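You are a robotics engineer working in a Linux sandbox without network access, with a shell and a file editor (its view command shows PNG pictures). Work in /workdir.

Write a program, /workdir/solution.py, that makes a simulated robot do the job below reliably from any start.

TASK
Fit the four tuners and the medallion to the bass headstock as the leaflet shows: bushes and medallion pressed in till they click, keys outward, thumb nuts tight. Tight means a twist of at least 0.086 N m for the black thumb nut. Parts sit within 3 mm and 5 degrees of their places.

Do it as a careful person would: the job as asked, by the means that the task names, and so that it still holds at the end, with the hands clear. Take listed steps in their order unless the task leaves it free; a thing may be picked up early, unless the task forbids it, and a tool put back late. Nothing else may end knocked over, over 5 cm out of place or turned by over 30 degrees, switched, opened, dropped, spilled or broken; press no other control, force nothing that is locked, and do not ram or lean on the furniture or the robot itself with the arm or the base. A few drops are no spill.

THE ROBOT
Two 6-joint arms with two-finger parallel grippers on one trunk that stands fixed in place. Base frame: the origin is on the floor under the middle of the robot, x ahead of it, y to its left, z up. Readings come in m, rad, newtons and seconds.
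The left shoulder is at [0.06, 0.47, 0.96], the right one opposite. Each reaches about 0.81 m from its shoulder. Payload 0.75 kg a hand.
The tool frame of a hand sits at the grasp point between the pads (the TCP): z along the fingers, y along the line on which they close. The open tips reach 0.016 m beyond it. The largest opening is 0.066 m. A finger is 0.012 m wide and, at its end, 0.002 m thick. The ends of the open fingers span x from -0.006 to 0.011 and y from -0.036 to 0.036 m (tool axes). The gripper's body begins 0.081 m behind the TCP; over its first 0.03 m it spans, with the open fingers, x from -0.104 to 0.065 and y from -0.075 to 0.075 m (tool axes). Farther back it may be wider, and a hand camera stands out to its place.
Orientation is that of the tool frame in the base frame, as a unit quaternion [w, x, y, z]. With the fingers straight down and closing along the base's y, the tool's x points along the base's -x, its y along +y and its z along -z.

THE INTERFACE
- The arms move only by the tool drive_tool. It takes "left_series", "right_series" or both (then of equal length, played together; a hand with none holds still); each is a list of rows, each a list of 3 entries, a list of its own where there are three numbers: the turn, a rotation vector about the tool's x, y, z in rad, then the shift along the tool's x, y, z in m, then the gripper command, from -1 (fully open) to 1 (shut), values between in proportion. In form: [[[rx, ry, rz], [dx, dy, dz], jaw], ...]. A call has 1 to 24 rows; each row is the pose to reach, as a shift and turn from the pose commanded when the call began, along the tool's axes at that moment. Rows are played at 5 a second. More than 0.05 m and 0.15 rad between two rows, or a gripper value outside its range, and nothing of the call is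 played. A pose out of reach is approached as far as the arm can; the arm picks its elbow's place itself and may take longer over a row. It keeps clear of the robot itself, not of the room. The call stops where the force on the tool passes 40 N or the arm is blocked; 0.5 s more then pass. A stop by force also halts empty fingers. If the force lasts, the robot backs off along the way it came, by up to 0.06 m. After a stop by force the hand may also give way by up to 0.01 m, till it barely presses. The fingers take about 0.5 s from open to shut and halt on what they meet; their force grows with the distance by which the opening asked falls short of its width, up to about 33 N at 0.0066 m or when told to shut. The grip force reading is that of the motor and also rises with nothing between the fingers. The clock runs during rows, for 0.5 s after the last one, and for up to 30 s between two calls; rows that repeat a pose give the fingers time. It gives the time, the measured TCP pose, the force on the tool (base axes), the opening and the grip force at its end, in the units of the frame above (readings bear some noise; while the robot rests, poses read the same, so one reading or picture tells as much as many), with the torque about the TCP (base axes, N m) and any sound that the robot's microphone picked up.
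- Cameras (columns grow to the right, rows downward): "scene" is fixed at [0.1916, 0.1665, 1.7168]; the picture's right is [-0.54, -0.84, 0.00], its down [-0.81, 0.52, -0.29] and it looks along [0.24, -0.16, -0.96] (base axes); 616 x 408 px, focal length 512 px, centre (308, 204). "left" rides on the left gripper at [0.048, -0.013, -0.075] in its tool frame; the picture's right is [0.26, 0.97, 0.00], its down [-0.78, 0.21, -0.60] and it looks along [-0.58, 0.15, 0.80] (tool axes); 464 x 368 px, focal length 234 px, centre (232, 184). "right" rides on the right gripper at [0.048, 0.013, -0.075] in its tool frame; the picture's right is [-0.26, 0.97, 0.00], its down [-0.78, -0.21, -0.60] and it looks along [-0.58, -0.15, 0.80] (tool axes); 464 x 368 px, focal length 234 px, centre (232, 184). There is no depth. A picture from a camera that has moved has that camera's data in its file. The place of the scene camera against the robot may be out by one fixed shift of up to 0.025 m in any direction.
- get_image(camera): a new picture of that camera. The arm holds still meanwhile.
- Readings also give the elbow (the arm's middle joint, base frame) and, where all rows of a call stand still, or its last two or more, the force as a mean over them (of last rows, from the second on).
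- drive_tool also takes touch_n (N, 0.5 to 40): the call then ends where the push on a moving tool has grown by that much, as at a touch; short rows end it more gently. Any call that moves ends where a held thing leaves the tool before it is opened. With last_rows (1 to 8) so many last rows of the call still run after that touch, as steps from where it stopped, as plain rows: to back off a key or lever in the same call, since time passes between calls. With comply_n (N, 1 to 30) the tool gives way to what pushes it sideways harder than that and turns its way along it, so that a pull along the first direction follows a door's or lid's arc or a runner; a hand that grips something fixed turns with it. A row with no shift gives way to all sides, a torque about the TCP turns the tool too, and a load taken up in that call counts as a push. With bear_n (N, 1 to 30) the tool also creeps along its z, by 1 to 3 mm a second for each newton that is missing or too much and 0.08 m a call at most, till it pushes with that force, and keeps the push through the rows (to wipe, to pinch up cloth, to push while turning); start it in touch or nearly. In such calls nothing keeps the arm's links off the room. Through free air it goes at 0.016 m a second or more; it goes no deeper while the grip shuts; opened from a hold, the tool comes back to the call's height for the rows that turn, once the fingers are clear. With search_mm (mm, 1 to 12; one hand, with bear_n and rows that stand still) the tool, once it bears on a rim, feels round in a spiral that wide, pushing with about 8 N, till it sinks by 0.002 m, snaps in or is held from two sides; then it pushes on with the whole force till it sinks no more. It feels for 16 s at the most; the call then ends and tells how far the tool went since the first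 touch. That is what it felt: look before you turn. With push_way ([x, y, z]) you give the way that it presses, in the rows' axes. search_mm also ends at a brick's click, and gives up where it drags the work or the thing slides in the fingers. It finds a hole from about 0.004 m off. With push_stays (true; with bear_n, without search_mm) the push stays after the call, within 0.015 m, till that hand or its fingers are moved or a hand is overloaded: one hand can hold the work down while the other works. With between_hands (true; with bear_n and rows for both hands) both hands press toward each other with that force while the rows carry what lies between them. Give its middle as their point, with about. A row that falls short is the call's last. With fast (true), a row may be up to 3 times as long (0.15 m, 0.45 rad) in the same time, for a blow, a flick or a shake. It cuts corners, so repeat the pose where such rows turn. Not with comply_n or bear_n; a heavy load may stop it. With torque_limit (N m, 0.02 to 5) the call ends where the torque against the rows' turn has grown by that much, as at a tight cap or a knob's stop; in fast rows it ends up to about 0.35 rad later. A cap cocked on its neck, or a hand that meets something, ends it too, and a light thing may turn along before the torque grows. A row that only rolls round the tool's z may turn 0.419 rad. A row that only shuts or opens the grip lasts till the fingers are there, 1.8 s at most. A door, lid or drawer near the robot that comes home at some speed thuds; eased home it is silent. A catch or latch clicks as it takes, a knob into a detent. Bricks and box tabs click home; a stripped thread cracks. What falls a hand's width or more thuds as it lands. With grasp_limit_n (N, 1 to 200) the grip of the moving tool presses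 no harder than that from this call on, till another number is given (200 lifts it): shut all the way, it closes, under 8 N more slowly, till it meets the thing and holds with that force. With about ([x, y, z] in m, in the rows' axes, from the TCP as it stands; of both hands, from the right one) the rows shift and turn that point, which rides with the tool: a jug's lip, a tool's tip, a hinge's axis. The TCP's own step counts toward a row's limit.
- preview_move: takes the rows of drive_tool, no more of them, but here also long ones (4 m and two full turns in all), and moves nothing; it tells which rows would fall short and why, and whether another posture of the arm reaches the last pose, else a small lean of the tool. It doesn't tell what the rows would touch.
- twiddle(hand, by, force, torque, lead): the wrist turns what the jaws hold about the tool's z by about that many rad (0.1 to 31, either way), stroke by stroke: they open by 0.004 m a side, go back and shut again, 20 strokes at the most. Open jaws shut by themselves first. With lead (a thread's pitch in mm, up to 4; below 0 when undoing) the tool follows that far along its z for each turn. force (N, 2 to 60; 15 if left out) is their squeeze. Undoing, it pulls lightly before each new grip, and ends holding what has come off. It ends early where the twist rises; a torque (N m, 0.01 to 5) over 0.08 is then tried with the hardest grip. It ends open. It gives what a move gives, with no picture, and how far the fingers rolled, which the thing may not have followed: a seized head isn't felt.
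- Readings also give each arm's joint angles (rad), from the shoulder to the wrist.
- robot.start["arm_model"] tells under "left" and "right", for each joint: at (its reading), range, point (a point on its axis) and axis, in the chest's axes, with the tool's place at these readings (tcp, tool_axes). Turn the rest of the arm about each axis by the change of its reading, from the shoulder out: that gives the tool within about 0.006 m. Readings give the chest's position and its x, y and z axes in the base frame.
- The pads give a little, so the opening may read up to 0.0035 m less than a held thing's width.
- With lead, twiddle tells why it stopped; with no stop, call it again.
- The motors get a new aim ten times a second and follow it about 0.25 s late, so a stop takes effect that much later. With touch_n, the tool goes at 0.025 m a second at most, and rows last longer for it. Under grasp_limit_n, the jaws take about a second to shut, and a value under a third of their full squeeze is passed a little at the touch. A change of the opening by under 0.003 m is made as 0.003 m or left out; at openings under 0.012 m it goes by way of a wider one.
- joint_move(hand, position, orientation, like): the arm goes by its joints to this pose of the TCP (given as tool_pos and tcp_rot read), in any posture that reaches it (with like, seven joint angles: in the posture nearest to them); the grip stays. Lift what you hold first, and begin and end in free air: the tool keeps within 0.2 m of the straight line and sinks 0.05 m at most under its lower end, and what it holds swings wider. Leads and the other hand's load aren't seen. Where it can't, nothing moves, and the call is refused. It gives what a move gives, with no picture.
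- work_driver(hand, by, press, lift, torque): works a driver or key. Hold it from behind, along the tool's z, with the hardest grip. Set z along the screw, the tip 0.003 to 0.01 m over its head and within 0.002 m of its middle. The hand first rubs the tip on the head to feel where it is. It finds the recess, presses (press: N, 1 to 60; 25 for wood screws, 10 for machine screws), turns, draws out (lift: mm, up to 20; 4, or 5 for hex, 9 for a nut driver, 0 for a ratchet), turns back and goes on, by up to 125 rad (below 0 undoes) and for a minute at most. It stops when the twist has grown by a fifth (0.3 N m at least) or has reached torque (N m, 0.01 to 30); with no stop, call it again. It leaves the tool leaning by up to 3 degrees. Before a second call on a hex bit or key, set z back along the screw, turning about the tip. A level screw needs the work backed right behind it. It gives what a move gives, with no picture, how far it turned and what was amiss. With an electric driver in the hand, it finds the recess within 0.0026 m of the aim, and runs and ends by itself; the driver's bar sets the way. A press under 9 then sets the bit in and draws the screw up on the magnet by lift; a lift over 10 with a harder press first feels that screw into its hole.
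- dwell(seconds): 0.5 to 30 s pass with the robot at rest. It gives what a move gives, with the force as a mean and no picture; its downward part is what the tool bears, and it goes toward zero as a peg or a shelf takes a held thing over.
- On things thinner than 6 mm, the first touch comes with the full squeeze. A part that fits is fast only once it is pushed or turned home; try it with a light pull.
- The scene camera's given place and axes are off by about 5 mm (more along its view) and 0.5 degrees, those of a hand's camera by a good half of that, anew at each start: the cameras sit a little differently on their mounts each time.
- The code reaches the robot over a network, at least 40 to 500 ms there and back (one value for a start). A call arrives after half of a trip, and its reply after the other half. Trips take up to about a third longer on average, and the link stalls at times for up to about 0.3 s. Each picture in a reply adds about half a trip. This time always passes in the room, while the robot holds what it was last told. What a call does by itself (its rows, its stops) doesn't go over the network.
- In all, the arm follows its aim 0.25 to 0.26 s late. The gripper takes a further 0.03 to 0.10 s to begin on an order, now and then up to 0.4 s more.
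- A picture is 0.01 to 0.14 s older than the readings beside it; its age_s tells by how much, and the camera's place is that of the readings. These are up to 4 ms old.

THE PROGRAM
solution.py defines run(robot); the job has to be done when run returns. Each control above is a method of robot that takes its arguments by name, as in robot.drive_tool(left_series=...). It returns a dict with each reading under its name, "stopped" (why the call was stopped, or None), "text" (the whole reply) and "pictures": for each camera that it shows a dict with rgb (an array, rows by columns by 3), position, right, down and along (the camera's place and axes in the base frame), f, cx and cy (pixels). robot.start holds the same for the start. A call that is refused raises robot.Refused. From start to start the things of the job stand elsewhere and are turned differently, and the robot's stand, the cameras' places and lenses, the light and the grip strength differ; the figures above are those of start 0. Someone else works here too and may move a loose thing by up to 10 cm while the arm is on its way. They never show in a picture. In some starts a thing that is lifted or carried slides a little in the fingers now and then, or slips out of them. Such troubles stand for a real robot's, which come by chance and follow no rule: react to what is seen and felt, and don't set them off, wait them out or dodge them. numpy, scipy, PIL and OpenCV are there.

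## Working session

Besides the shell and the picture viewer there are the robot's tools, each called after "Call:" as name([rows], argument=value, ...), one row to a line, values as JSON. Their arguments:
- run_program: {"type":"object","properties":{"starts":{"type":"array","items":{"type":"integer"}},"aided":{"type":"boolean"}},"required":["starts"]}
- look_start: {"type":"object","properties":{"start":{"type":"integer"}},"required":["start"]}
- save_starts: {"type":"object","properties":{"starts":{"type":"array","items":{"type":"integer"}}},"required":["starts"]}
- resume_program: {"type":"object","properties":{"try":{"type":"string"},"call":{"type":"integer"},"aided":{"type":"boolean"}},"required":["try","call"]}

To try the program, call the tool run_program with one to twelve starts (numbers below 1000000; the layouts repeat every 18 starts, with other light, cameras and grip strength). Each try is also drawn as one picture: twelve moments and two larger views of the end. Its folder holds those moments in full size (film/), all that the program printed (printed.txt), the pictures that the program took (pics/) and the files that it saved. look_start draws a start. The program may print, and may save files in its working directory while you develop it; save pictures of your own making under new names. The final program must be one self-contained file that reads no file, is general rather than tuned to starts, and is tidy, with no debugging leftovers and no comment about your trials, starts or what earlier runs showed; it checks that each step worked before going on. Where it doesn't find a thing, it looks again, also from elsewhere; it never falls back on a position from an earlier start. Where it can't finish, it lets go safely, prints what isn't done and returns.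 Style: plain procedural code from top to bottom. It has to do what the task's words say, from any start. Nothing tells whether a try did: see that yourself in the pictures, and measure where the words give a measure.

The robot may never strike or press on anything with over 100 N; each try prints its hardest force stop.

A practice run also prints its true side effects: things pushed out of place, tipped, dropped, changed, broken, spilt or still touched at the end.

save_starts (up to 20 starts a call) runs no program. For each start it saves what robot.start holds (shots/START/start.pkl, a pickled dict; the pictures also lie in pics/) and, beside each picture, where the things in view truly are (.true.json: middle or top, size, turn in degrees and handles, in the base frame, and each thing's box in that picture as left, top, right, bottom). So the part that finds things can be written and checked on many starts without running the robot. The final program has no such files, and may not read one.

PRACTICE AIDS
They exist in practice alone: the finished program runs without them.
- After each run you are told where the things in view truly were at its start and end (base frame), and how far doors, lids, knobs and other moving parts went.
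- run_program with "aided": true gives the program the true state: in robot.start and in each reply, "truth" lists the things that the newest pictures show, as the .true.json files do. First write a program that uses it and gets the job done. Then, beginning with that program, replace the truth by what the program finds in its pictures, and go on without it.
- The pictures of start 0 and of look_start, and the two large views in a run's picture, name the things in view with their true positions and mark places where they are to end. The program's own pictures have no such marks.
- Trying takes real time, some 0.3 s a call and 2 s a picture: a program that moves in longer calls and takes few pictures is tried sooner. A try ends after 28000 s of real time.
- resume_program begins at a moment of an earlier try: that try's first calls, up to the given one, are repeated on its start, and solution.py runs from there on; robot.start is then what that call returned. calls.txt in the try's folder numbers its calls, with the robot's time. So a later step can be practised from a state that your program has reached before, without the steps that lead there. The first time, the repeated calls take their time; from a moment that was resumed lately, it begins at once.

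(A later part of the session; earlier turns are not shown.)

```bash
cd /workdir && cat src/e_survey.py src/f_skill.py
```

```text
# ---------------------------------------------------------------- looking round

def reaching(hand, place, least=0.0, point=np.zeros(3), reach=EASY_REACH):
    """The working attitude with the least lean that brings a point of the tool to a place."""
    for lean in np.arange(least, 50 * DEG, DEG):
        axes = flipped(hand, place, lean)
        if norm(wrist_of(hand, place - axes @ point, axes)) <= reach:
            break
    return axes


def in_view(hand, distance, column=0.0):
    """The point of the tool frame that the camera shows just beyond the fingertips, at a distance."""
    offset, view = mount(hand)
    return offset + view @ [column, -0.37, 0.93] * distance


def viewpoint(hand, target, distance, lean=25 * DEG, turn=0.0, column=0.0):
    """The joint angles at which the camera shows target just beyond the fingertips."""
    point = in_view(hand, distance, column)
    for extra in np.arange(0, 40 * DEG, DEG):
        axes = flipped(hand, target, lean + extra) @ rot_z(SIDE[hand] * turn)
        place = target - axes @ point
        axes = flipped(hand, place, lean + extra) @ rot_z(SIDE[hand] * turn)
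        if norm(wrist_of(hand, target - axes @ point, axes)) <= REACH:
            break
    return inverse(hand, target - axes @ point, axes)


def look_at(hand, *view):
    call_in(hand)
    swing(hand, *forward(hand, viewpoint(hand, *view)), gap=FULL_GAP)
    return take(hand)


def look_across(hand, target, distance):
    """Takes three shots of a target between which only the first joint turns, so that they show heights truly."""
    call_in(hand)
    middle, shots = viewpoint(hand, target, distance), []
    step = np.eye(6)[0] * 0.2 * distance / norm((target - SHOULDER[hand])[:2])
    for count in (-1.3, -1, 0, 1):
        swing(hand, *forward(hand, middle + count * step), gap=FULL_GAP)
        if count >= -1:
            shots.append(take(hand))
    return shots


def look_from_side(hand, target):
    """Brings a hand's camera to where it sees the other hand's fingers from the side when they are at target."""
    lean = flipped(other_than(hand), target, np.pi / 2)[:, 2]
    axes = attitude(np.arctan2(lean[1], lean[0]) - SIDE[hand] * np.pi / 2, 62 * DEG, np.pi)
    swing(hand, target - axes @ in_view(hand, 0.19), axes, gap=FULL_GAP)


def park(hand):
    """Moves a hand up and aside, out of the other's way."""
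    place = SHOULDER[hand] + [0.34, -0.14 * SIDE[hand], 0.02]
    swing(hand, place, flipped(hand, place, 10 * DEG))


def call_in(hand):
    """Makes room for a hand."""
    if state["at work"] != hand:
        park(state["at work"])
    state["at work"] = hand


SEARCH_PLACES = np.array([(x, y, 0.99) for x in (0.48, 0.43, 0.52, 0.35) for y in (0.12, 0.17, 0.07, 0.24, 0.0, -0.08)])
HEAD_VIEWS = [(0.23, 22, 0, 0), (0.2, 40, 0, 0), (0.19, 25, 0, 0.4), (0.19, 25, 0, -0.4), (0.19, 10, 60, 0),
              (0.17, 0, 0, 0), (0.15, 28, 0, 0), (0.15, 12, 0, 0)]


def first_view(hand):
    """A shot that shows the headstock's holes, or None."""
    call_in(hand)
    for attempt, place in enumerate(SEARCH_PLACES):
        if "head" in state:
            shot = look_at(hand, spot_on(state["head"]), 0.24 - 0.02 * (attempt % 4), 27 * DEG, 0, 0.2 * np.sin(attempt))
        else:
            swing(hand, place, reaching(hand, place, 28 * DEG, reach=REACH))
            shot = take(hand)
        calibrate_mount(hand, [shot])
        if mark_holes(shot):
            return shot
    return None


def slack_in(shot):
    """How far the joints have given way in the posture of a shot of the bare headstock."""
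    rough = sweep([shot], BARE_HEAD, spot_on(state["head"]), 0.02, [turn_of(state["head"])])[0]
    seen = refine([shot], ALL_HOLES, rough, np.repeat([5 * MM, 1.5 * DEG], 3), (5, 3, 2, 2))
    pose = state["head"] @ np.linalg.inv(seen) @ pose_at(*shot_chain(shot)[:2])
    dbg('SIDE', P6(seen, state["head"]), match([shot], posed(BARE_HEAD, seen)))
    return wrap(inverse(shot["hand"], spot_on(pose), pose[:3, :3]) - shot["q"] - state["errors"][shot["hand"]][:6])


def find_headstock():
    """Finds the headstock and calibrates both arms on it."""
    shots, side_shots = [], []
    for hand in HANDS:
        own = [first_view(hand)]
        if own[0] is None:
            raise RuntimeError("the headstock is not to be seen")
        shots += own
        for distance, lean, turn, column in HEAD_VIEWS:
            adjust(shots)
            own.append(look_at(hand, spot_on(state["head"]), distance, lean * DEG, turn * DEG, column))
            if mark_holes(own[-1]):
                shots.append(own[-1])
        set_gap(hand, 22 * MM)
        calibrate_mount(hand, own[::-1] + [take(hand)])
        adjust(shots)
        look_from_side(hand, spot_on(state["head"], z=45))
        side_shots.append(take(hand))
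    state["head"] = max(state["head"], state["head"] @ pose_at(np.zeros(3), rot_z(np.pi)),
                        key=lambda pose: match(shots, posed(BARE_HEAD, pose)))
    calibrate_arms(shots)
    for shot in side_shots:
        state["side slack"][shot["hand"]] = slack_in(shot)
    dbg('CAL', P6(state["head"], pose_at([0.533, 0.063, 0.784])), np.array([np.median(abs(s['miss'])) for s in shots]), state['errors']['left'][:6] / DEG, state['errors']['right'][:6] / DEG)


def edge_directions(image):
    """How clearly each pixel lies on an edge, as a complex number at twice the angle of the edge's normal."""
    slope = (cv2.Sobel(image, -1, 1, 0) + 1j * cv2.Sobel(image, -1, 0, 1)) / 8
    return np.sum(slope**2, 2) / (np.sum(abs(slope)**2, 2) + 60)


def edges_at(shot, pixels):
    if "edges" not in shot:
        edges = edge_directions(shot["rgb"])
        shot["edges"] = np.dstack([edges.real, edges.imag])
    return sample(shot["edges"], pixels) @ [1, 1j]


def match(shots, shape):
    """How well the edges in some shots run along a placed shape, where it is in view: 1 at the best."""
    total, count = 0, 0
    for shot in shots:
        pixels, normals = outline_pixels(shot, camera(shot), shape)
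        free = sample(clear_view(shot), pixels[None], cv2.INTER_NEAREST)
        total += np.sum(free * edges_at(shot, pixels[None]) * (normals @ [1, -1j])**2).real
        count += max(free.sum(), 0.4 * len(shape))
    return total / count


def sweep(shots, shape, centre, radius, turns=(0.0,), count=1):
    """The poses near centre, and at its height, at which a shape best matches the edges in some shots."""
    pitch = max(0.5 * MM, 0.8 * norm(centre - camera(shots[0])[0]) / shots[0]["f"])
    size = norm(shape[:, 0, :2]).max()
    half = int((radius + size) / pitch) + 6
    grid = centre + np.dstack([*np.meshgrid(*[np.arange(-half, half + 1)] * 2), np.zeros((2 * half + 1,) * 2)]) * pitch
    views = []
    for shot in shots:
        pixels = project(shot, camera(shot), grid)
        free = cv2.erode(sample(clear_view(shot), pixels, cv2.INTER_NEAREST), np.ones((3, 3)))
        views.append((shot, camera(shot), edge_directions(sample(shot["rgb"], pixels, cv2.INTER_CUBIC)) * free))
    best, best_turn = np.full(grid.shape[:2], -np.inf), np.zeros(grid.shape[:2])
    for turn in turns:
        model, score = posed(shape, pose_at(centre, rot_z(turn))), 0
        for shot, eye, edges in views:
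            flat = on_level(shot, project(shot, eye, model[:, 0]), centre[2]) - centre
            cells = (flat[:, :2] / pitch).round().astype(int)
            span = abs(cells).max()
            stencil = np.zeros((2 * span + 1,) * 2, np.complex64)
            np.add.at(stencil, (cells[:, 1] + span, cells[:, 0] + span), (model[:, 1, :2] @ [1, 1j])**2)
            score += cv2.filter2D(edges.real, -1, stencil.real) + cv2.filter2D(edges.imag, -1, stencil.imag)
        best_turn[score > best] = turn
        best = np.maximum(best, score)
    best[norm(grid - centre) > radius] = -np.inf
    found = []
    while len(found) < count and best.max() > -np.inf:
        cell = np.unravel_index(best.argmax(), best.shape)
        found.append(pose_at(grid[cell], rot_z(best_turn[cell])))
        best[norm(grid - grid[cell]) < min(size, 0.02)] = -np.inf
    return found


RESTING = np.r_[3 * MM, 3 * MM, 0.03 * MM, 0.05 * DEG, 0.05 * DEG, 5 * DEG]


def refine(shots, shape, pose, doubt=RESTING, reaches=(3, 2, 1.5)):
    """Fits a thing's pose to its edges in some shots, starting from a pose that is about right."""
    change, doubt = np.zeros(6), np.array(doubt)**-2.0
    views = [(shot, camera(shot), clear_view(shot)) for shot in shots]
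    for reach in reaches:
        matrix, pull, model = np.diag(doubt), doubt * change, posed(shape, moved(pose, change))
        for shot, eye, free in views:
            found, pixels, normals = trace(shot, eye, model, reach, free)
            miss, slope = misfit(shot, eye, model[found, 0], pixels, normals)
            rows = about(spot_on(pose) + change[:3], model[found, 0], slope)
            matrix += rows.T * trust(miss) @ rows
            pull += rows.T * trust(miss) @ miss
        change -= np.linalg.solve(matrix, pull)
    return moved(pose, change)


# ---------------------------------------------------------------- finding the parts
# A round part's pose is that of the middle of its top. Heights are in mm over the headstock's face.

TOPS = {"bush": -20, "nut": -7.5, "post": 8, "medallion": -22.5, "plate": -42.2}
LENGTHS = {"bush": 13.7, "nut": 19, "post": 49, "medallion": 10.5}
SHAPES = {"bush": np.r_[ring(7.0, DARK), ring(8.3, BRIGHT)],
          "nut": np.r_[ring(2.65, DARK, count=20), ring(8.2, ANY)],
          "post": np.r_[ring(5.05, ANY, count=20), ring(10.9, BRIGHT, count=37)],
          "medallion": np.r_[ring(7.8, DARK), ring(9.4, BRIGHT)],
          "plate": PLATE}
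STUDS = HOLES + np.sign(HOLES[:, :1]) * [0, STUD_OFFSET]
SEATS = {"bush": [(*hole, 2.9) for hole in HOLES[[2, 0, 3, 1]]],
         "plate": [(*hole, 1.8) for hole in HOLES],
         "nut": [(*stud, 22) for stud in STUDS[[0, 2, 1, 3]]],
         "post": [(*hole, 11.5) for hole in HOLES[[2, 0, 3, 1]]],
         "medallion": [(*MEDALLION_HOLE, 3.8)]}
PLATE_HAND = "left"
ALL_TURNS = np.arange(-180, 180, 3) * DEG
BENCH_VIEWS = [(x, y) for y in range(-280, 300, 105) for x in (-170, -70, 30, 120) if x < 0 or y > x + 100]
FIXED = np.r_[MM, MM, 0.1 * MM, 0.01 * DEG, 0.01 * DEG, 0.2 * DEG]
AFLOAT = np.r_[3 * MM, 3 * MM, 2 * MM, 0.05 * DEG, 0.05 * DEG, 5 * DEG]
HELD = np.r_[2 * MM, 2 * MM, 1 * MM, 2 * DEG, 2 * DEG, 3 * DEG]


def level(height):
    """The z of a height over the headstock's face."""
    return state["head"][2, 3] + height * MM


def seat_pose(seat, head):
    """The pose that a part should have at a seat; a plate has its key outward."""
    return head @ pose_at(np.array(seat) * MM, rot_z(np.pi * (seat[0] < 0)))


def has_colours(kind, shot, pose):
    """Whether the rings round a pose are in view and coloured like the top of such a part."""
    points = np.array([posed(ring(radius, ANY), pose)[:, 0] for radius in (1.2, 5.5, 7.6, 10.5, 13)])
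    pixels = project(shot, camera(shot), points)
    if not sample(clear_view(shot), pixels[:2], cv2.INTER_NEAREST).all():
        return False
    colours = np.median(sample(shot["rgb"], pixels), 1) + 1
    core, face, rim, edge, ground = np.log(colours @ BRIGHT)
    blue = np.log(colours[:, 2] / colours[:, 0])
    enamelled = blue[1] > 0.2 and blue[1] > blue[0] + 0.2 and core > face
    return {"bush": rim > max(face, edge) + 0.05 and not enamelled,
            "nut": face > core + 0.35 and abs(blue[1]) < 0.35,
            "post": min(core, rim) > ground + 0.05,
            "medallion": enamelled,
            "plate": True}[kind]


def is_loose(kind, shots, pose):
    """Whether some shots show a part at a pose that is not one of its seats."""
    place = spot_on(np.linalg.inv(state["head"]) @ pose)[:2] / MM
    return (norm(np.array(SEATS[kind])[:, :2] - place).min() > 14
            and match(shots, posed(SHAPES[kind], pose)) > (0.5 if kind == "nut" and len(shots) > 1 else 0.6)
            and any(has_colours(kind, shot, pose) for shot in shots))


def find_all(kind, shot, centre, radius):
    """The loose parts of a kind that a shot shows round a place, each with how well it fits."""
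    finds = []
    for pose in sweep([shot], SHAPES[kind], centre, radius, ALL_TURNS if kind == "plate" else (0.0,), 8):
        pose = refine([shot], SHAPES[kind], pose)
        on_head = (abs(spot_on(np.linalg.inv(state["head"]) @ pose)[:2]) < [45 * MM, 95 * MM]).all()
        if is_loose(kind, [shot], pose) and not on_head:
            finds.append((match([shot], posed(SHAPES[kind], pose)), pose))
    return finds


def sight(shots, kind, pose, radius, lifts=(0,)):
    """The pose of a part near a given one, lifted by one of so many mm, that matches some shots best, and how well."""
    shape = SHAPES[kind]
    turns = turn_of(pose) + ALL_TURNS[abs(ALL_TURNS) <= radius * 40 * (kind == "plate")]
    finds = [refine(shots, shape, sweep(shots, shape, spot_on(pose) + UP * lift * MM, radius, turns)[0],
                    AFLOAT if len(shots) > 1 else RESTING) for lift in lifts]
    scores = [match(shots, posed(shape, find)) for find in finds]
    dbg('sight%d' % len(shots), P6(finds[np.argmax(scores)], pose), round(max(scores), 2))
    return finds[np.argmax(scores)], max(scores)


def survey(wanted, start):
    """Looks the bench over, from a place outward, till it has seen the wanted number of each kind of part."""
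    finds = {kind: [] for kind in wanted}
    for shift, distance in ((0, 0.22), (50, 0.2)):
        targets = [spot_on(state["head"], x + shift / 2, y + shift, -30) for x, y in BENCH_VIEWS]
        for target in sorted(targets, key=lambda target: (target[1] * start[1] < 0, norm(target - start))):
            shot = look_at(HANDS[int(target[1] < 0)], target, distance)
            middle = (camera(shot)[0] + target) / 2
            for kind in wanted:
                finds[kind] += find_all(kind, shot, np.r_[middle[:2], level(TOPS[kind])], 0.7 * distance)
                parts = state["loose"][kind] = []
                for _, pose in sorted(finds[kind], key=lambda find: -find[0]):
                    if all(norm(spot_on(pose) - spot_on(other)) > 0.015 for other in parts):
                        parts.append(pose)
            if all(len(state["loose"][kind]) >= count for kind, count in wanted.items()):
                dbg('SURVEY', {k: [P6(p, state["head"])[:2].round().astype(int).tolist() for p in state["loose"][k]] for k in wanted})
                return


def lean_for(hand, place):
    return np.arccos(-reaching(hand, place, 18 * DEG, TIP)[2, 2])


def next_part(kind, seat):
    """Picks a loose part for a seat and takes a close look at it; gives the hand for it and its pose."""
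    count = len(SEATS[kind]) - SEATS[kind].index(seat)
    start = spot_on(state["head"])
    for _ in range(5):
        if len(state["loose"][kind]) < count:
            survey({kind: count}, start)
        if len(state["loose"][kind]) < count and kind == "plate":
            seek_tucked_plate(PLATE_HAND)
        if not state["loose"][kind]:
            break
        state["loose"][kind].sort(key=lambda pose: norm(spot_on(pose) - SHOULDER["left"]))
        pose = state["loose"][kind].pop(0)
        start = spot_on(pose)
        hand = min([PLATE_HAND] if kind == "plate" else HANDS,
                   key=lambda hand: max(lean_for(hand, start), lean_for(hand, spot_on(state["head"], *seat))))
        shots = look_across(hand, spot_on(pose, 20), 0.17) if kind == "plate" else look_across(hand, start, 0.15)
        pose = sight(shots, kind, pose, 0.012, (0,) if kind == "plate" else (0, -5, -10))[0]
        if is_loose(kind, shots, pose):
            return hand, moved(pose, np.r_[UP * np.clip(level(TOPS[kind]) - pose[2, 3], -3 * MM, 3 * MM) / 2, 0, 0, 0])
        dbg('GONE', kind, start)
    raise RuntimeError(f"no loose {kind} is to be seen")


# ---------------------------------------------------------------- handling

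CRUISE = 34
GRIP_DEPTHS = {"bush": 4.9, "nut": 7, "post": 7, "medallion": 4}
PUSHES = {"bush": 6, "nut": 2.5, "post": 3, "medallion": 2.5}
RIMS = {"bush": 0, "nut": STUD_HEIGHT, "post": 2.9, "medallion": 0}
DEPTHS = {"bush": 4.3, "nut": 4.2, "post": 15, "medallion": 3.8}


def tool_pose(hand):
    return pose_at(*tool(hand))


def rise(hand, point=HEEL, pace=0.02):
    """Takes a point of the tool straight up, over all that stands about."""
    here = where(hand, point)
    if here[2] < level(CRUISE - 4):
        slide(hand, point, np.r_[here[:2], level(CRUISE)], pace=pace)


def travel(hand, point, place, axes, **options):
    """Takes a point of the tool to a place, up and over all that stands about."""
    change = inverse(hand, place - axes @ point, axes) - true_joints(hand)
    if norm((place - where(hand, point))[:2]) > 0.02 or abs(change).max() > 0.7:
        rise(hand, point)
        swing(hand, np.r_[place[:2], max(place[2], level(CRUISE))] - axes @ point, axes, **options)
    slide(hand, point, place, axes, 0.016, **options)


def feel_down(hand, point, place, depth, patience, force=1.5, turn=lambda: 0.0):
    """Pecks round a place with a point of the tool till it sinks below it by depth; gives how far it sank."""
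    lowest, misses = -np.inf, 0
    miss = place - where(hand, point)
    while miss[2] < depth and misses < patience:
        if miss[2] > lowest + 0.7 * MM:
            lowest, misses = miss[2], max(misses - 1, 0) * (miss[2] > -MM)
            step, push = -2.5 * MM * UP, 0
        else:
            misses += 1
            radius = 0.35 * MM * np.sqrt(max(misses - 3, 0)) * (miss[2] < 3.6 * MM)
            step, push = rot_z(2.4 * misses)[:, 0] * radius - 0.7 * MM * UP, min(0.7 + misses, force)
        nudge(hand, point, miss * [1, 1, 0] + step, turn(), push=push)
        miss = place - where(hand, point)
        show('peck', hand, point, place)
    return miss[2]


def shut(hand):
    state["taken at"] = where(hand, TIP), tool(hand)[1]
    set_gap(hand, 0, grasp_limit_n=200)


def is_holding(hand):
    return state["gap"][hand] == 0 and reading(hand, "finger_gap") > 2 * MM


def check_hold(hand, shot, kind, held):
    """Measures how a thing sits in the fingers."""
    if not is_holding(hand):
        raise RuntimeError(f"the {kind} is not in the fingers")
    pose = refine([shot], SHAPES[kind], tool_pose(hand) @ held, HELD if kind == "plate" else RESTING, (8, 5, 3, 2, 1.5))
    dbg('hold', P6(pose, tool_pose(hand) @ held), round(match([shot], posed(SHAPES[kind], pose)), 2), 'tilt', round(tilt_of(pose) / DEG, 1), 'gap', shot['gap'], truth(kind, spot_on(pose)))
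    return np.linalg.inv(tool_pose(hand)) @ pose


def grasp_round(hand, kind, pose, seat):
    """Takes a round part by its sides and draws it straight up; gives its pose in the tool frame."""
    lean = max(lean_for(hand, spot_on(pose)), lean_for(hand, spot_on(state["head"], *seat) + UP * 5 * MM))
    axes = flipped(hand, spot_on(pose), lean)
    dbg('FETCH', kind, hand, 'lean', round(lean / DEG))
    travel(hand, TIP, spot_on(pose, z=12), axes, gap=0.034)
    pose, score = sight([take(hand)], kind, pose, 0.007)
    if score < 0.45:
        raise RuntimeError(f"the {kind} has been moved")
    goal = spot_on(pose, z=-GRIP_DEPTHS[kind])
    slide(hand, TIP, goal, axes, 0.008)
    settle(hand, TIP, goal, 0.6 * MM, 0.7 * MM)
    show('at', hand, TIP, goal)
    shut(hand)
    held = check_hold(hand, take(hand), kind, np.linalg.inv(tool_pose(hand)) @ pose)
    rise(hand, spot_on(held, z=-LENGTHS[kind]), 0.008)
    show('held', hand, TIP, goal)
    return held


def hover(hand, kind, held, place):
    """Brings a held round part upright, with its foot just over a place."""
    travel(hand, spot_on(held, z=-LENGTHS[kind]), place + UP * 4 * MM, flipped(hand, place, np.arccos(-held[2, 2])))


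def take_anew(hand, kind, held, seat):
    """Stands a part that may have swung between the pads on the headstock's face and takes it again."""
    middle = spot_on(state["head"])
    hover(hand, kind, held, middle)
    feel_down(hand, spot_on(held, z=-LENGTHS[kind]), middle, 0, 2)
    set_gap(hand, 0.028)
    rise(hand)
    return grasp_round(hand, kind, pose_at(middle + UP * LENGTHS[kind] * MM), seat)


def head_in(shot, seat):
    """The headstock's pose as a shot shows it, by its holes and parts other than those at a seat."""
    head, marks = state["head"], np.concatenate([shape for place, shape in state["marks"].items() if place != seat[:2]])
    pose = refine([shot], marks, sweep([shot], marks, spot_on(head), 3 * MM, [turn_of(head)])[0], FIXED)
    dbg('head', P6(pose, head), round(match([shot], posed(marks, pose)), 2))
    return pose if match([shot], posed(marks, pose)) > 0.3 else head


def insert(hand, kind, held, seat):
    """Lowers a held round part past the rim of its seat, and lets go."""
    place, depth = spot_on(state["head"], *seat[:2], RIMS[kind]), DEPTHS[kind] * MM
    for attempt, share in enumerate((0.85, 0.8, 0.8, 0.75, 0.7, 0.6, 0.5)):
        try:
            if kind == "post":
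                hover(hand, kind, held, place)
                held = check_swing(hand, check_hold(hand, take(hand), kind, held), 0 if attempt else 3.5 * DEG)
            elif kind == "bush" and attempt:
                held = take_anew(hand, kind, held, seat)
            hover(hand, kind, held, place)
            shot = take(hand)
            held, place = check_hold(hand, shot, kind, held), spot_on(head_in(shot, seat), *seat[:2], RIMS[kind])
            if kind == "post":
                sunk = lower_post(hand, held, place)
            else:
                sunk = feel_down(hand, spot_on(held, z=-LENGTHS[kind]), place, depth, 10 + 3 * attempt, PUSHES[kind])
            askew = norm((where(hand, spot_on(check_hold(hand, take(hand), kind, held))) - place)[:2])
            dbg('askew %.1f' % (askew / MM))
            if sunk > share * depth and (kind != "bush" or askew < 1.3 * MM / share):
                set_gap(hand, shot["gap"] + 8 * MM)
                return rise(hand)
        except RuntimeError:
            dbg('MISHAP in insert')
            if not is_holding(hand):
                raise
    raise RuntimeError(f"the {kind} does not go in")


def put_round(kind, seat):
    hand, pose = next_part(kind, seat)
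    insert(hand, kind, grasp_round(hand, kind, pose, seat), seat)
```

```bash
cd /workdir && cat src/g_bush.py src/h_plate.py src/i_nut.py src/j_post.py
```

```text
# ---------------------------------------------------------------- the bushes and the medallion

def press(hand, top, gap, forces):
    """Sets the fingertips on a top, or parted on a bush's rim, and gives short pushes till it clicks.

    A bush cocks under a lasting push, so the fingers lift off and start afresh after each.
    """
    clicks = state["clicks"]
    travel(hand, HEEL, top + UP * 5 * MM, flipped(hand, top, lean_for(hand, top)), gap=gap)
    for force in forces:
        for _ in range(3):
            if gap:
                top = spot_on(sight([take(hand)], "bush", pose_at(top), 2.5 * MM)[0])
            settle(hand, HEEL, top + UP * 1.5 * MM, 0.4 * MM, 0.8 * MM)
            feel_down(hand, HEEL, top, 4 * MM, 2)
            place, axes = tool(hand)
            show('over', hand, HEEL, top)
            if not gap or norm((where(hand, HEEL) - top) * [1, 1, 0] @ axes * [0.6, 1, 0.6]) < 0.6 * MM:
                break
        q = inverse(hand, place - UP * MM, axes)
        play(hand, [steer(hand, q, np.eye(6)[1], -UP * force)] * 2 + [steer(hand, q)])
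        show('press %d' % force, hand, HEEL, top)
        peek(hand, 'bush', top)
        play(hand, [steer(hand, inverse(hand, top + UP * 5 * MM - axes @ HEEL, axes))] * 2)
        if state["clicks"] > clicks:
            break
    reset_aim(hand)
    rise(hand)


def press_home(kind, seat, attempt):
    hand = state["at work"]
    top = spot_on(head_in(look_at(hand, spot_on(state["head"], *seat), 0.135), seat), *seat) + UP * MM
    press(hand, top, 13 * MM if kind == "bush" else 0, np.minimum(np.r_[9:15:1.5] + 3 * attempt, 28))
    peek(hand, kind, top)


# ---------------------------------------------------------------- the plates

EYE = (0, STUD_OFFSET, -1.8)
STUD_TOP = (0, STUD_OFFSET, STUD_HEIGHT - 1.8)


def plate_grip(along, heading, lean, side=0.0):
    """The tool's pose on a plate, with the fingertips either side of the worm or its shaft."""
    tip_over = rot([side, 0, 0])
    axes = tip_over @ attitude(heading, lean, np.pi)
    return pose_at((WORM + tip_over @ [along - 2 * np.cos(heading), 0, -4.5]) * MM - axes @ HEEL, axes)


def strain(hand, pose):
    """How near a pose of the tool comes to the arm's limits: over 0 it is too near."""
    q = inverse(hand, spot_on(pose), pose[:3, :3])
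    stretch = norm(wrist_of(hand, spot_on(pose), pose[:3, :3]))
    return max((stretch - 0.58) * 6, abs(q[5]) - 2.8, abs(q[3]) - 2.2, 0.3 - q[4], q[4] - 1.95)


def grasp_plate(hand, pose, grip):
    """Takes hold of a plate and raises it a little; gives its pose in the tool frame."""
    goal = pose @ grip
    travel(hand, HEEL, spot_on(goal, *HEEL / MM) + UP * 0.022, goal[:3, :3], gap=0.02)
    pose, score = sight([take(hand)], "plate", pose, 0.008)
    if score < 0.4:
        raise RuntimeError("the plate has been moved")
    goal = pose @ grip
    slide(hand, HEEL, spot_on(goal, *HEEL / MM) + UP * MM, goal[:3, :3], 0.008)
    settle(hand, HEEL, spot_on(goal, *HEEL / MM), 1 * MM, 0.6 * MM)
    show('at', hand, HEEL, spot_on(goal, *HEEL / MM))
    shut(hand)
    held = np.linalg.inv(tool_pose(hand)) @ pose
    slide(hand, HEEL, where(hand, HEEL) + UP * 0.007)
    return check_hold(hand, take(hand), "plate", held)


def beside_head(place):
    """How far a place lies outside the headstock's outline, and the way out from there."""
    outline = posed(HEAD_OUTLINE, state["head"])
    point, inward = outline[norm((outline[:, 0] - place)[:, :2]).argmin(), :2]
    return (point - place) @ inward, -inward


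def is_tucked(pose):
    """Whether the headstock overhangs a plate or leaves the fingers no room at its shaft."""
    return min(beside_head(spot_on(pose, *point))[0] for point in ((0, 10), (26, 14), (26, -47))) < 2 * MM


def pull_out(hand, pose):
    """Draws a plate out from under the headstock by its key."""
    key = spot_on(pose, *KEY_MIDDLE[:2], 2.5)
    room, outward = beside_head(key)
    key -= outward * min(room + 5 * MM, 0)
    axes = attitude(np.arctan2(-outward[1], -outward[0]), 33 * DEG, np.pi)
    pull = (outward + pose[:3, 0]) * 0.03
    dbg('NOTE pull', P6(pose, state["head"]), room, pull)
    travel(hand, HEEL, key - axes[:, 2] * 0.05, axes, gap=0.048)
    slide(hand, HEEL, key + UP * MM, axes, 0.008)
    settle(hand, HEEL, key, 1.5 * MM, 0.7 * MM)
    if set_gap(hand, 0, grasp_limit_n=12) > 0.02:
        slide(hand, HEEL, key + pull + UP * MM, axes, 0.008)
        pose = moved(pose, np.r_[pull, 0, 0, 0])
    set_gap(hand, 0.048)
    rise(hand)
    state["loose"]["plate"].append(pose)


def seek_tucked_plate(hand):
    """Looks under the headstock's edge for a plate's key, and draws that plate out."""
    finds = []
    for x, y in ((-55, -10), (-55, 55), (-30, 95), (25, 95)):
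        target = spot_on(state["head"], x, y, TOPS["plate"] + KEY_MIDDLE[2])
        shot = look_at(hand, target, 0.19, 45 * DEG)
        for key in sweep([shot], KEY, target, 0.05, ALL_TURNS, 3):
            key = refine([shot], KEY, key)
            pose = key @ pose_at(-KEY_MIDDLE * MM)
            dbg('key', P6(key, state["head"]), round(match([shot], posed(KEY, key)), 2), is_tucked(pose))
            if is_tucked(pose):
                finds.append((match([shot], posed(KEY, key)), pose))
    score, pose = max(finds, key=lambda find: find[0], default=(0, None))
    if score > 0.66:
        pull_out(hand, pose)


def restage(hand, pose, final_grip):
    """Lays a plate down where one has lain, turned so that it can be taken with final_grip."""
    grips = [(lean * 3 + abs(side) * 6, plate_grip(26, heading, lean, side)) for heading in (0, np.pi)
             for lean in np.arange(0, 41, 10) * DEG for side in np.arange(-16, 17, 8) * DEG]
    plans = []
    for spot in state["free spots"]:
        room = min([norm(spot - spot_on(other, 20)) - 0.09 for other in state["loose"]["plate"]]
                   + [norm((spot - spot_on(state["head"]))[:2]) - 0.15, 0])
        for turn in np.arange(0, 360, 10) * DEG:
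            stage = pose_at(spot - rot_z(turn) @ [0.02, 0, 0], rot_z(turn))
            for awkwardness, grip in grips * bool(strain(hand, stage @ final_grip) < 0.3):
                worst = max(strain(hand, pose @ grip), strain(hand, stage @ grip), strain(hand, stage @ final_grip))
                rolls = [inverse(hand, spot_on(goal), goal[:3, :3])[5] for goal in (pose @ grip, stage @ grip)]
                plans.append((max(worst, -0.1) * 20 + abs(rolls[0] - rolls[1]) * 0.3 + awkwardness - room * 200, grip, stage))
    _, grip, stage = min(plans, key=lambda plan: plan[0])
    dbg('restage', round(_, 2), P6(stage, state["head"]))
    held = grasp_plate(hand, pose, grip)
    if norm(spot_on(np.linalg.inv(state["head"]) @ pose)[:2]) < 0.13:
        slide(hand, HEEL, where(hand, HEEL) + pose[:3, 0] * 0.025)
    goal = stage @ np.linalg.inv(held)
    travel(hand, spot_on(held), spot_on(stage) + UP * 3 * MM, goal[:3, :3])
    feel_down(hand, spot_on(held), spot_on(stage), -1 * MM, 2)
    set_gap(hand, 0.02)
    slide(hand, HEEL, where(hand, HEEL) + UP * 0.025)
    return stage


def final_plate_grip(hand, seat):
    sense = np.sign(seat[0])
    grips = [plate_grip(0, np.pi * (sense < 0), lean * DEG, -sense * max(lean - 30, 0) * DEG) for lean in range(18, 42)]
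    return next((grip for grip in grips if strain(hand, seat_pose(seat, state["head"]) @ grip) < -0.02), grips[-1])


def lay_plate(hand, seat, held):
    """Threads a held plate onto its stud, lowers it round its bush and lets go."""
    goal = seat_pose(seat, state["head"])
    for attempt in range(6):
        travel(hand, spot_on(held, *EYE), spot_on(goal, *STUD_TOP) + UP * (3 if attempt else 6) * MM,
               (goal @ np.linalg.inv(held))[:3, :3])
        shot = take(hand)
        held, goal = check_hold(hand, shot, "plate", held), seat_pose(seat, head_in(shot, seat))
        if attempt and feel_down(hand, spot_on(held, *EYE), spot_on(goal, *STUD_TOP), 3.5 * MM, 20) > 2.5 * MM:
            break
    else:
        raise RuntimeError("the plate does not go onto its stud")
    held = check_hold(hand, take(hand), "plate", held)
    feel_down(hand, spot_on(held, z=-1.8), spot_on(goal, z=2), 3 * MM, 7,
              turn=lambda: wrap(turn_of(goal) - turn_of(tool_pose(hand) @ held)))
    peek(hand, 'plate', spot_on(goal, 23))
    set_gap(hand, 0.015)
    rise(hand)


def put_plate(kind, seat):
    hand, pose = next_part(kind, seat)
    if is_tucked(pose):
        pull_out(hand, pose)
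        return
    grip = final_plate_grip(hand, seat)
    state["free spots"].append(spot_on(pose, 20))
    dbg('FETCH plate', P6(pose, state["head"]), round(strain(hand, pose @ grip), 2))
    if strain(hand, pose @ grip) > 0 or norm((spot_on(pose) - spot_on(state["head"]))[:2]) < 0.115:
        pose = restage(hand, pose, grip)
    lay_plate(hand, seat, grasp_plate(hand, pose, grip))


# ---------------------------------------------------------------- the thumb nuts

ROLL_LIMIT = 2.75
ROLL_STIFFNESS = 8.0
THREAD = 37.0
TWIST = 0.21


def stroke(hand, angle):
    """Rolls the hand about the line from the wrist to the pads; tells whether the twist stopped it."""
    centre, axes = where(hand, PAD), tool(hand)[1]
    line_of_roll = (PAD + UP * HAND_LENGTH) / norm(PAD + UP * HAND_LENGTH)
    frames = [axes @ rot(line_of_roll * part) for part in np.linspace(0, angle, int(angle / 0.135) + 2)]
    aims = [steer(hand, inverse(hand, centre - frame @ PAD, frame), 0, -2 * UP) for frame in frames]
    return "torque" in str(play(hand, aims, torque_limit=0.025 + 0.12 * np.arccos(-axes[2, 2])))


def regrip(hand, place, roll, squeeze, heading=0.0):
    """Opens the fingers, rolls the hand and shuts them again on the nut, as upright as the reach allows."""
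    set_gap(hand, 0.034)
    play(hand, [np.r_[aim(hand)[:5], roll]])
    lean = np.arccos(-reaching(hand, place, 8 * DEG, PAD, 0.585)[2, 2])
    slide(hand, PAD, place, attitude(bearing(hand, place) + heading, lean, roll))
    settle(hand, PAD, place, 0.7 * MM, 1 * MM)
    if set_gap(hand, 0, grasp_limit_n=squeeze) < 12 * MM:
        raise RuntimeError("the nut is not on its stud")
    show('regrip lean %.0f' % (lean / DEG), hand, PAD, place)


def is_tight(hand, place):
    """Twists a nut about its own axis in small steps; tells whether it stands firm against that."""
    regrip(hand, place, 0.0, 200, 0.3)
    centre, axes = where(hand, PAD), tool(hand)[1]
    twist, firm = 0.0, 0
    for _ in range(30):
        turned = rotvec(axes @ tool(hand)[1].T)[2]
        frame = rot_z(-turned - TWIST / ROLL_STIFFNESS * (1.2 if twist > 0.85 * TWIST else 1.5)) @ axes
        q = inverse(hand, centre - frame @ PAD, frame)
        if turned > 0.6 or play(hand, [steer(hand, q, (q - true_joints(hand)) * np.eye(6)[0])] * 2):
            return False
        twist = (q[5] - true_joints(hand)[5]) * ROLL_STIFFNESS
        dbg('twist %.2f %.2f %.3f' % (twist, -reading(hand, 'ft_torque')[2], turned))
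        firm += twist > 0.75 * TWIST
        if firm == 5:
            return True
    return False


def screw_down(seat):
    """Turns a nut down to its seat, stroke by stroke; tells whether it has got tight.

    The first strokes start with both pads level, so that the nut meets its thread straight.
    """
    top = spot_on(state["head"], *seat)
    hand = min(HANDS, key=lambda hand: norm(top - SHOULDER[hand]))
    top = spot_on(head_in(look_at(hand, top, 0.135), seat), *seat)
    travel(hand, PAD, top + UP * 3 * MM, flipped(hand, top, lean_for(hand, top)), gap=0.034)
    turned = 0.0
    for count in range(22):
        half = np.clip((THREAD - turned) / 2, 0.6, ROLL_LIMIT)
        first, last = (-0.25, 0.3) if count < 2 else (-0.25, half) if count == 2 else (-half, half)
        place = top - UP * (0.7 + 4.8 * min(turned / THREAD, 1)) * MM
        regrip(hand, place, first, 14)
        stopped = stroke(hand, last - first)
        turned += true_joints(hand)[5] - first
        show('turned %.1f' % turned, hand, PAD, place)
        peek(hand, 'nut', place)
        if (turned > THREAD - 0.3 or stopped and turned > THREAD / 2) and is_tight(hand, place):
            set_gap(hand, 0.034)
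            peek(hand, 'nut', place)
            rise(hand)
            return True
    return False




# ---------------------------------------------------------------- the string posts

def post_profile(ray, outward):
    """The outline of an upright post, seen along a ray, as far as the fingers leave it free."""
    ahead = ray * [1, 1, 0] / norm(ray[:2])
    across = np.cross(ahead, UP) * np.sign(np.cross(ahead, UP) @ outward)
    edges = [(1, 10.8, z) for z in range(9)] + [(side, 6.6, z) for side in (1, -1) for z in np.r_[18:33, 43:49:0.5]]
    sides = [[(side * radius * across - z * UP) * MM, side * across, UP, ANY] for side, radius, z in edges]
    foot, gear = ring(6.3, ANY, z=-49), ring(10.8, ANY)
    return np.r_[sides, foot[foot[:, 1] @ ahead < 0], gear[(gear[:, 1] @ ahead > 0) & (gear[:, 1] @ across > 0)]]


def check_swing(hand, held, leeway):
    """Gives a post's pose in the tool frame, anew if the other hand's camera shows it swung by more than leeway."""
    other, top = other_than(hand), where(hand, spot_on(held))
    outward = rot_z(np.arctan2(*tool(hand)[1][1::-1, 2]))[:, 0]
    guesses = np.mgrid[-4:4.1:0.4, -3:3.1:1.5, -25:25:0.4].reshape(3, -1).T
    shifts = guesses[:, :2] @ [outward, UP] * MM
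    turns = Rotation.from_rotvec(guesses[:, 2:] * np.cross(outward, UP) * DEG).as_matrix()
    scores = 0
    try:
        look_from_side(other, top - UP * 0.02)
        for height in (26, 17, 8):
            slide(hand, spot_on(held), top + UP * height * MM)
            shot, here = {**take(other), "slack": state["side slack"][other]}, where(hand, spot_on(held))
            shape = post_profile(here - camera(shot)[0], outward)
            pixels, onward = (project(shot, camera(shot), here + shifts[:, None] + points @ turns.transpose(0, 2, 1))
                              for points in (shape[:, 0], shape[:, 0] + shape[:, 2] * 1e-4))
            scores -= np.mean(edges_at(shot, pixels) * np.exp(-2j * np.angle((onward - pixels) @ [1, 1j])), 1).real
            LOG[-1]['post'] = (here, outward)
    finally:
        park(other)
    dbg('swing', guesses[scores.argmax()], round(scores.max() / 3, 2), truth('post', here))
    seen = pose_at(spot_on(held), tool(hand)[1].T @ turns[scores.argmax()])
    return seen if norm(seen[:3, 2] - held[:3, 2]) > leeway else held


def lower_post(hand, held, place):
    """Dabs a post's foot about, mostly the way that it swings, till it drops into its bush; gives how far it sank."""
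    foot, frame = spot_on(held, z=-LENGTHS["post"]), flipped(hand, place, 0)
    for x, y in ((0, 0), (1.1, 0), (-1.1, 0), (2.2, 0), (-2.2, 0), (0, 1), (0, -1), (3.3, 0), (-3.3, 0)):
        spot = place + frame @ [x, y, 0] * MM
        settle(hand, foot, spot + UP * 2.5 * MM, 0.5 * MM, 1.2 * MM, 4)
        dbg('dab', x, y)
        if feel_down(hand, foot, spot, 5 * MM, 3) > 4 * MM:
            return feel_down(hand, spot_on(held), place + UP * LENGTHS["post"] * MM, DEPTHS["post"] * MM, 8, PUSHES["post"])
    return 0.0
```

```bash
cd /workdir && cat src/m_job.py src/z_dev.py; cat dev/x_b.py; cat dev/d.py; cat dev/ev.sh; ls runs | tail -30
```

```text
# ---------------------------------------------------------------- the job

LEAST_SCORES = {"bush": 0.72, "plate": 0.58, "nut": 0.48, "post": 0.4, "medallion": 0.5}
MOST_PROUD = {"bush": 3, "plate": 1.8, "nut": 8.5, "post": 4.5, "medallion": 3}


def find_placed(kind, seat):
    """Looks at a seat; gives the pose of the part there against the pose that it should have, or None."""
    target = spot_on(seat_pose(seat, state["head"]), 15 * (kind == "plate"))
    shots = look_across(state["at work"], target + UP * max(level(8) - target[2], 0), 0.135)
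    goal = seat_pose(seat, head_in(shots[1], seat))
    pose, score = sight(shots, kind, goal, (15 if kind == "plate" else 3) * MM, range(0, 25 if kind == "post" else 10, 3))
    if kind == "post":
        score = 1 - sight(shots, "bush", pose_at(spot_on(goal, z=RIMS[kind] - seat[2])), 1.5 * MM)[1]
    dbg('placed', round(score, 2), truth(kind, spot_on(goal, 23 * (kind == 'plate'))))
    return np.linalg.inv(goal) @ pose if score > LEAST_SCORES[kind] else None


def square_up(hand, seat):
    """Shuts the fingers gently on what stands askew at a seat; tells whether anything is there."""
    place, point = spot_on(state["head"], *seat[:2], max(seat[2] - 3, 3.3)), (TIP + HEEL) / 2
    look_at(hand, place, 0.15)
    travel(hand, point, place + UP * 2 * MM, flipped(hand, place, lean_for(hand, place)), gap=0.028)
    settle(hand, point, place, 0.6 * MM, 0.6 * MM)
    is_there = set_gap(hand, 0, grasp_limit_n=8) > 10 * MM
    dbg('NOTE square', is_there)
    set_gap(hand, 0.028, grasp_limit_n=200)
    rise(hand)
    return is_there


def is_seated(kind, seat):
    """Whether a part is at a seat; one that lies askew or has stuck there is set right first."""
    for _ in range(3):
        offset = find_placed(kind, seat)
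        if offset is None and kind in ("plate", "post"):
            return False
        if offset is not None and (norm(offset[:2, 3]) < 1.7 * MM and offset[2, 3] < MOST_PROUD[kind] * MM
                                   and (kind != "plate" or abs(turn_of(offset)) < 4 * DEG)):
            break
        dbg('NOTE askew')
        hand = state["at work"]
        if kind == "plate":
            call_in(PLATE_HAND)
            pose = seat_pose(seat, state["head"]) @ offset
            lay_plate(PLATE_HAND, seat, grasp_plate(PLATE_HAND, pose, final_plate_grip(PLATE_HAND, seat)))
        elif kind == "post":
            press(hand, spot_on(seat_pose(seat, state["head"]) @ offset), 0, (5, 9))
        elif not square_up(other_than(hand), seat):
            return False
    return True


def let_go():
    """Frees the working hand; what it still carries goes back to where it was taken."""
    hand, taken = state["at work"], state.pop("taken at", None)
    if taken and is_holding(hand):
        place, axes = taken
        slide(hand, TIP, np.r_[where(hand, TIP)[:2], level(CRUISE + 50)])
        travel(hand, TIP, np.r_[place[:2], level(CRUISE + 50)], axes)
        slide(hand, TIP, place, axes)
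    if state["gap"][hand] == 0:
        set_gap(hand, reading(hand, "finger_gap") + 10 * MM)
    rise(hand)


def fit(kind, seat):
    """Brings a part to a seat and makes it fast; after a mishap it looks how things stand and goes on from there."""
    clicks = state["clicks"] + (kind in ("bush", "medallion"))
    for attempt in range(12):
        try:
            let_go()
            if not attempt or not is_seated(kind, seat):
                (put_plate if kind == "plate" else put_round)(kind, seat)
                continue
            if kind in ("bush", "post", "medallion") and state["clicks"] < clicks:
                press_home(kind, seat, attempt)
            if screw_down(seat) if kind == "nut" else kind == "plate" or state["clicks"] >= clicks:
                return
        except RuntimeError as mishap:
            print(f"Trouble with a {kind}: {mishap}")
            dbg('MISHAP', mishap)
    raise RuntimeError(f"a {kind} could not be fitted")


def persist(step, *arguments):
    """Does a step, and does it again after a mishap."""
    for tries_left in (2, 1, 0):
        try:
            return step(*arguments)
        except RuntimeError:
            dbg('MISHAP in persist')
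            if not tries_left:
                raise


def withdraw():
    """Lets go and takes the working hand clear of the bench."""
    if "head" in state:
        let_go()
    call_in(other_than(state["at work"]))


def begin(robot):
    state.clear()
    state.update({"robot": robot, "reading": robot.start, "clicks": 0, "at work": HANDS[0], "told": {}, "side slack": {},
                  "gap": dict.fromkeys(HANDS, FULL_GAP),
                  "errors": {hand: np.zeros(12) for hand in HANDS}, "drift": {hand: np.zeros(6) for hand in HANDS},
                  "loose": {kind: [] for kind in SEATS}, "marks": dict(HOLE_RINGS), "free spots": []})


def run(robot):
    begin(robot)
    to_do = [(kind, seat) for kind in SEATS for seat in SEATS[kind]]
    try:
        for hand in HANDS:
            reset_aim(hand)
        for hand in HANDS:
            persist(park, hand)
        persist(find_headstock)
        checkpoint('survey')
        persist(survey, {kind: len(SEATS[kind]) for kind in LENGTHS}, SHOULDER["right"])
        while to_do:
            kind, seat = to_do[0]
            checkpoint(kind)
            fit(kind, seat)
            if kind != "plate":
                state["marks"][seat[:2]] = posed(SHAPES[kind], seat_pose(seat, np.eye(4)))
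            to_do.pop(0)
        print("The four tuners and the medallion are fitted.")
        dbg('DONE')
    except (RuntimeError, robot.Refused) as mishap:
        print(f"Stopped: {mishap}. Not fitted: {', '.join(kind for kind, _ in to_do)}.")
        dbg('GAVE UP', mishap)
    try:
        persist(withdraw)
    except (RuntimeError, robot.Refused) as mishap:
        print(f"A hand could not be taken clear: {mishap}.")


import pickle, sys
np.set_printoptions(precision=2, suppress=True, linewidth=200)
LOG = []
class Counted:
    def __init__(s, robot): s.robot = robot; s.n = 0; s.truth = None; s.Refused = robot.Refused
    def __getattr__(s, name):
        def call(**k):
            r = getattr(s.robot, name)(**k); s.n += 1
            if name == 'get_image': s.truth = r.get('truth'); s.raw = r['pictures'][k['camera']]['rgb']
            return r
        return call
_begin = begin
def begin(robot): _begin(robot); state["robot"] = Counted(robot)
_run = run
def run(robot):
    try: _run(robot)
    finally: save()
_take = take
TAG = ['']
def take(hand):
    s = _take(hand); r = state['robot']
    LOG.append({**s, 'rgb': np.array(r.raw, np.uint8), 'n': r.n, 'truth': r.truth, 'tag': TAG[0]})
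    return s
MOVES = []
_play = play
def play(hand, aims, gap=None, **o):
    q0 = true_joints(hand); a0 = aim(hand); r = _play(hand, aims, gap, **o)
    MOVES.append(dict(hand=hand, n=state['robot'].n, q0=q0, a0=a0, a=aim(hand), q=true_joints(hand), rows=len(aims), F=reading(hand, 'wrist_force'), T=reading(hand, 'ft_torque'), t=state['reading']['time'], tag=TAG[0]))
    if r: dbg('STOP', r)
    if state['reading'].get('heard'): dbg('HEARD', state['reading']['heard'])
    return r
def keep(): return {k: v for k, v in state.items() if k not in ('robot', 'reading', 'shots')}
def save(): pickle.dump((keep(), LOG), open('log.pkl', 'wb')); pickle.dump(MOVES, open('moves.pkl', 'wb'))
def checkpoint(name):
    TAG[0] = name
    pickle.dump({**keep(), 'reading': {k: v for k, v in state['reading'].items() if k != 'pictures'}}, open(f'ck_{state["robot"].n}.pkl', 'wb')); dbg('CHECKPOINT', name)
def restore(robot, run, n):
    begin(robot); state.update(pickle.load(open(f'/workdir/runs/{run}/ck_{n}.pkl', 'rb'))); state['robot'].n = n; fix()
def fix():
    H = state.get('head')
    if H is not None and H.ndim == 1: state['head'] = pose_at(H[:3], rot_z(H[3]))
def P6(p, ref=np.eye(4)):
    p = np.linalg.inv(ref) @ p; return np.r_[spot_on(p) / MM, rotvec(p[:3, :3]) / DEG].round(1)
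def load(run):
    import glob
    a = run.split(':'); st, L = pickle.load(open(sorted(glob.glob(f'/workdir/runs/{int(a[0]):03d}_*' + ('t' + a[1] if a[1:] else '')))[0] + '/log.pkl', 'rb'))
    state.clear(); state["drift"] = {h: np.zeros(6) for h in HANDS}; state.update(st); fix()
    for s in L: s['raw'] = s['rgb']; s['rgb'] = cv2.GaussianBlur(s['rgb'].astype(np.float32), (0, 0), 0.7)
    return L
def show(t, h, point=None, ref=None):
    p = where(h, TIP if point is None else point); A = rot_z(bearing(h, p)); r = state['reading']
    dbg(t, ((p - ref) @ A * 1e3).round(1), 'F', (reading(h, 'wrist_force') @ A).round().astype(int), 'gap', reading(h, 'finger_gap'))
def extra():
    return ' | '.join(l for l in state['reading']['text'].split('\n') if not l.startswith(('time', 'left_', 'right_', 'chest', 'left joints', 'right joints', 'stops so far')))
def truth(name, near):
    T = [t for t in state['robot'].truth or [] if name in t['name']]
    if not T: return ''
    t = min(T, key=lambda t: norm(t['centre'] - near[:3])); return f"truth {t['centre']} tilt {t['tilt']} yaw {t['yaw']}"
def peek(h, name, near):
    if state['robot'].truth is not None: take(h); dbg('peek', truth(name, near))
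def dbg(*a):
    if 'robot' not in state: return print(*a)
    with open('dbg.txt', 'a') as f: print(state['robot'].n, '%.0fs' % state['reading']['time'], *a, file=f)
def observer(h='right'):
    p = np.array([0.47, -0.06, 0.87]) if h == 'right' else np.array([0.44, 0.17, 0.86])
    R = attitude(bearing(h, p) + SIDE[h] * -0.6, 22 * DEG, 0); swing(h, p + [-0.05, 0.08 * SIDE[h], 0.1], R); swing(h, p, R)
def tilt_of(pose): return np.arccos(np.clip(pose[2, 2], -1, 1))

def _run(robot):
    begin(robot)
    for hand in HANDS: reset_aim(hand)
    for hand in HANDS: park(hand)
    find_headstock()
    survey({'bush': 4}, np.array([0.36, 0.1, 0.75]))
    for seat in SEATS['bush']:
        checkpoint('bush'); c = state['clicks']; put_round('bush', seat)
        for attempt in (1, 2, 3):
            if state['clicks'] == c and is_seated('bush', seat): press_home('bush', seat, attempt)
        state["marks"][seat[:2]] = posed(SHAPES['bush'], seat_pose(seat, np.eye(4)))
    swing('left', np.array([0.2, 0.6, 1.1]), attitude(0.7, 0.2, np.pi)); take('left')
import sys,re,glob
a=sys.argv[1].split(':');lo=int(sys.argv[2]) if sys.argv[2:] else 0;hi=int(sys.argv[3]) if sys.argv[3:] else 1e9
last=None;out=[]
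for l in open(f'/workdir/runs/{int(a[0]):03d}_start{a[1]}/dbg.txt'):
    l=re.sub(r'\s+',' ',l).replace('[ ','[').replace(' ]',']').replace('; the commanded pose is now the measured one','').replace('-0. ','0 ').replace('-0.]','0]').replace('. ',' ').replace('.]',']').replace(' 0 0 0 0]',']').replace('truth ','').strip()
    w=l.split()
    if not lo<=int(w[0])<=hi or w[2]=='regrip': continue
    k=w[2]
    if k=='peck': t=re.search(r'\[.*?\]',l).group(0).strip('[]').split()[2]
    elif k=='twist': t=w[3][1:]+'/'+w[4][1:]
    elif k=='turned': t=w[3]
    elif k=='press': t=w[3]+re.search(r'\[.*?\]',l).group(0)
    elif k=='peek' and last=='turned': k='turned';t='(z%s t%s y%s)'%(w[5][3:-1],w[7],w[9]) if w[3:] else ''
    elif k=='STOP' and 'torque grew' in l: k='turned';t='STOP'
    else: out.append(l);last=None;continue
    if k==last: out[-1]+=' '+t
    else: out.append(f'{w[0]} {w[1]} {k} {t}')
    last=k
print('\n'.join(out))
#!/bin/bash
for d in /workdir/runs/$(printf %03d $1)_start*; do echo "== ${d##*start}: $(grep -E "MISHAP|STOP|GONE|GAVE|HEARD|WRONG|NOTE" $d/dbg.txt | grep -v "torque grew" | grep -v "HEARD snap$" | sed -E 's/; the commanded.*//; s/\(the readings.*//; s/stopped in //; s/ hand\)/)/; s/ [0-9]+s / /; s/the force on the tool passed its limit at //; s/the held thing //' | grep -v "MISHAP row" | tr -s ' ' | head -${2:-8} | tr '\n' '|')"; done
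044_start17
045_start17
046_start17
046_start18
046_start20
046_start22
046_start23
046_start24
046_start25
046_start26
047_start18
047_start20
047_start24
047_start25
048_start23
048_start25
048_start26
048_start27
048_start28
048_start29
049_start25
049_start28
050_start25
050_start28
051_start28
052_start1
052_start23
052_start25
052_start26
052_start28
```

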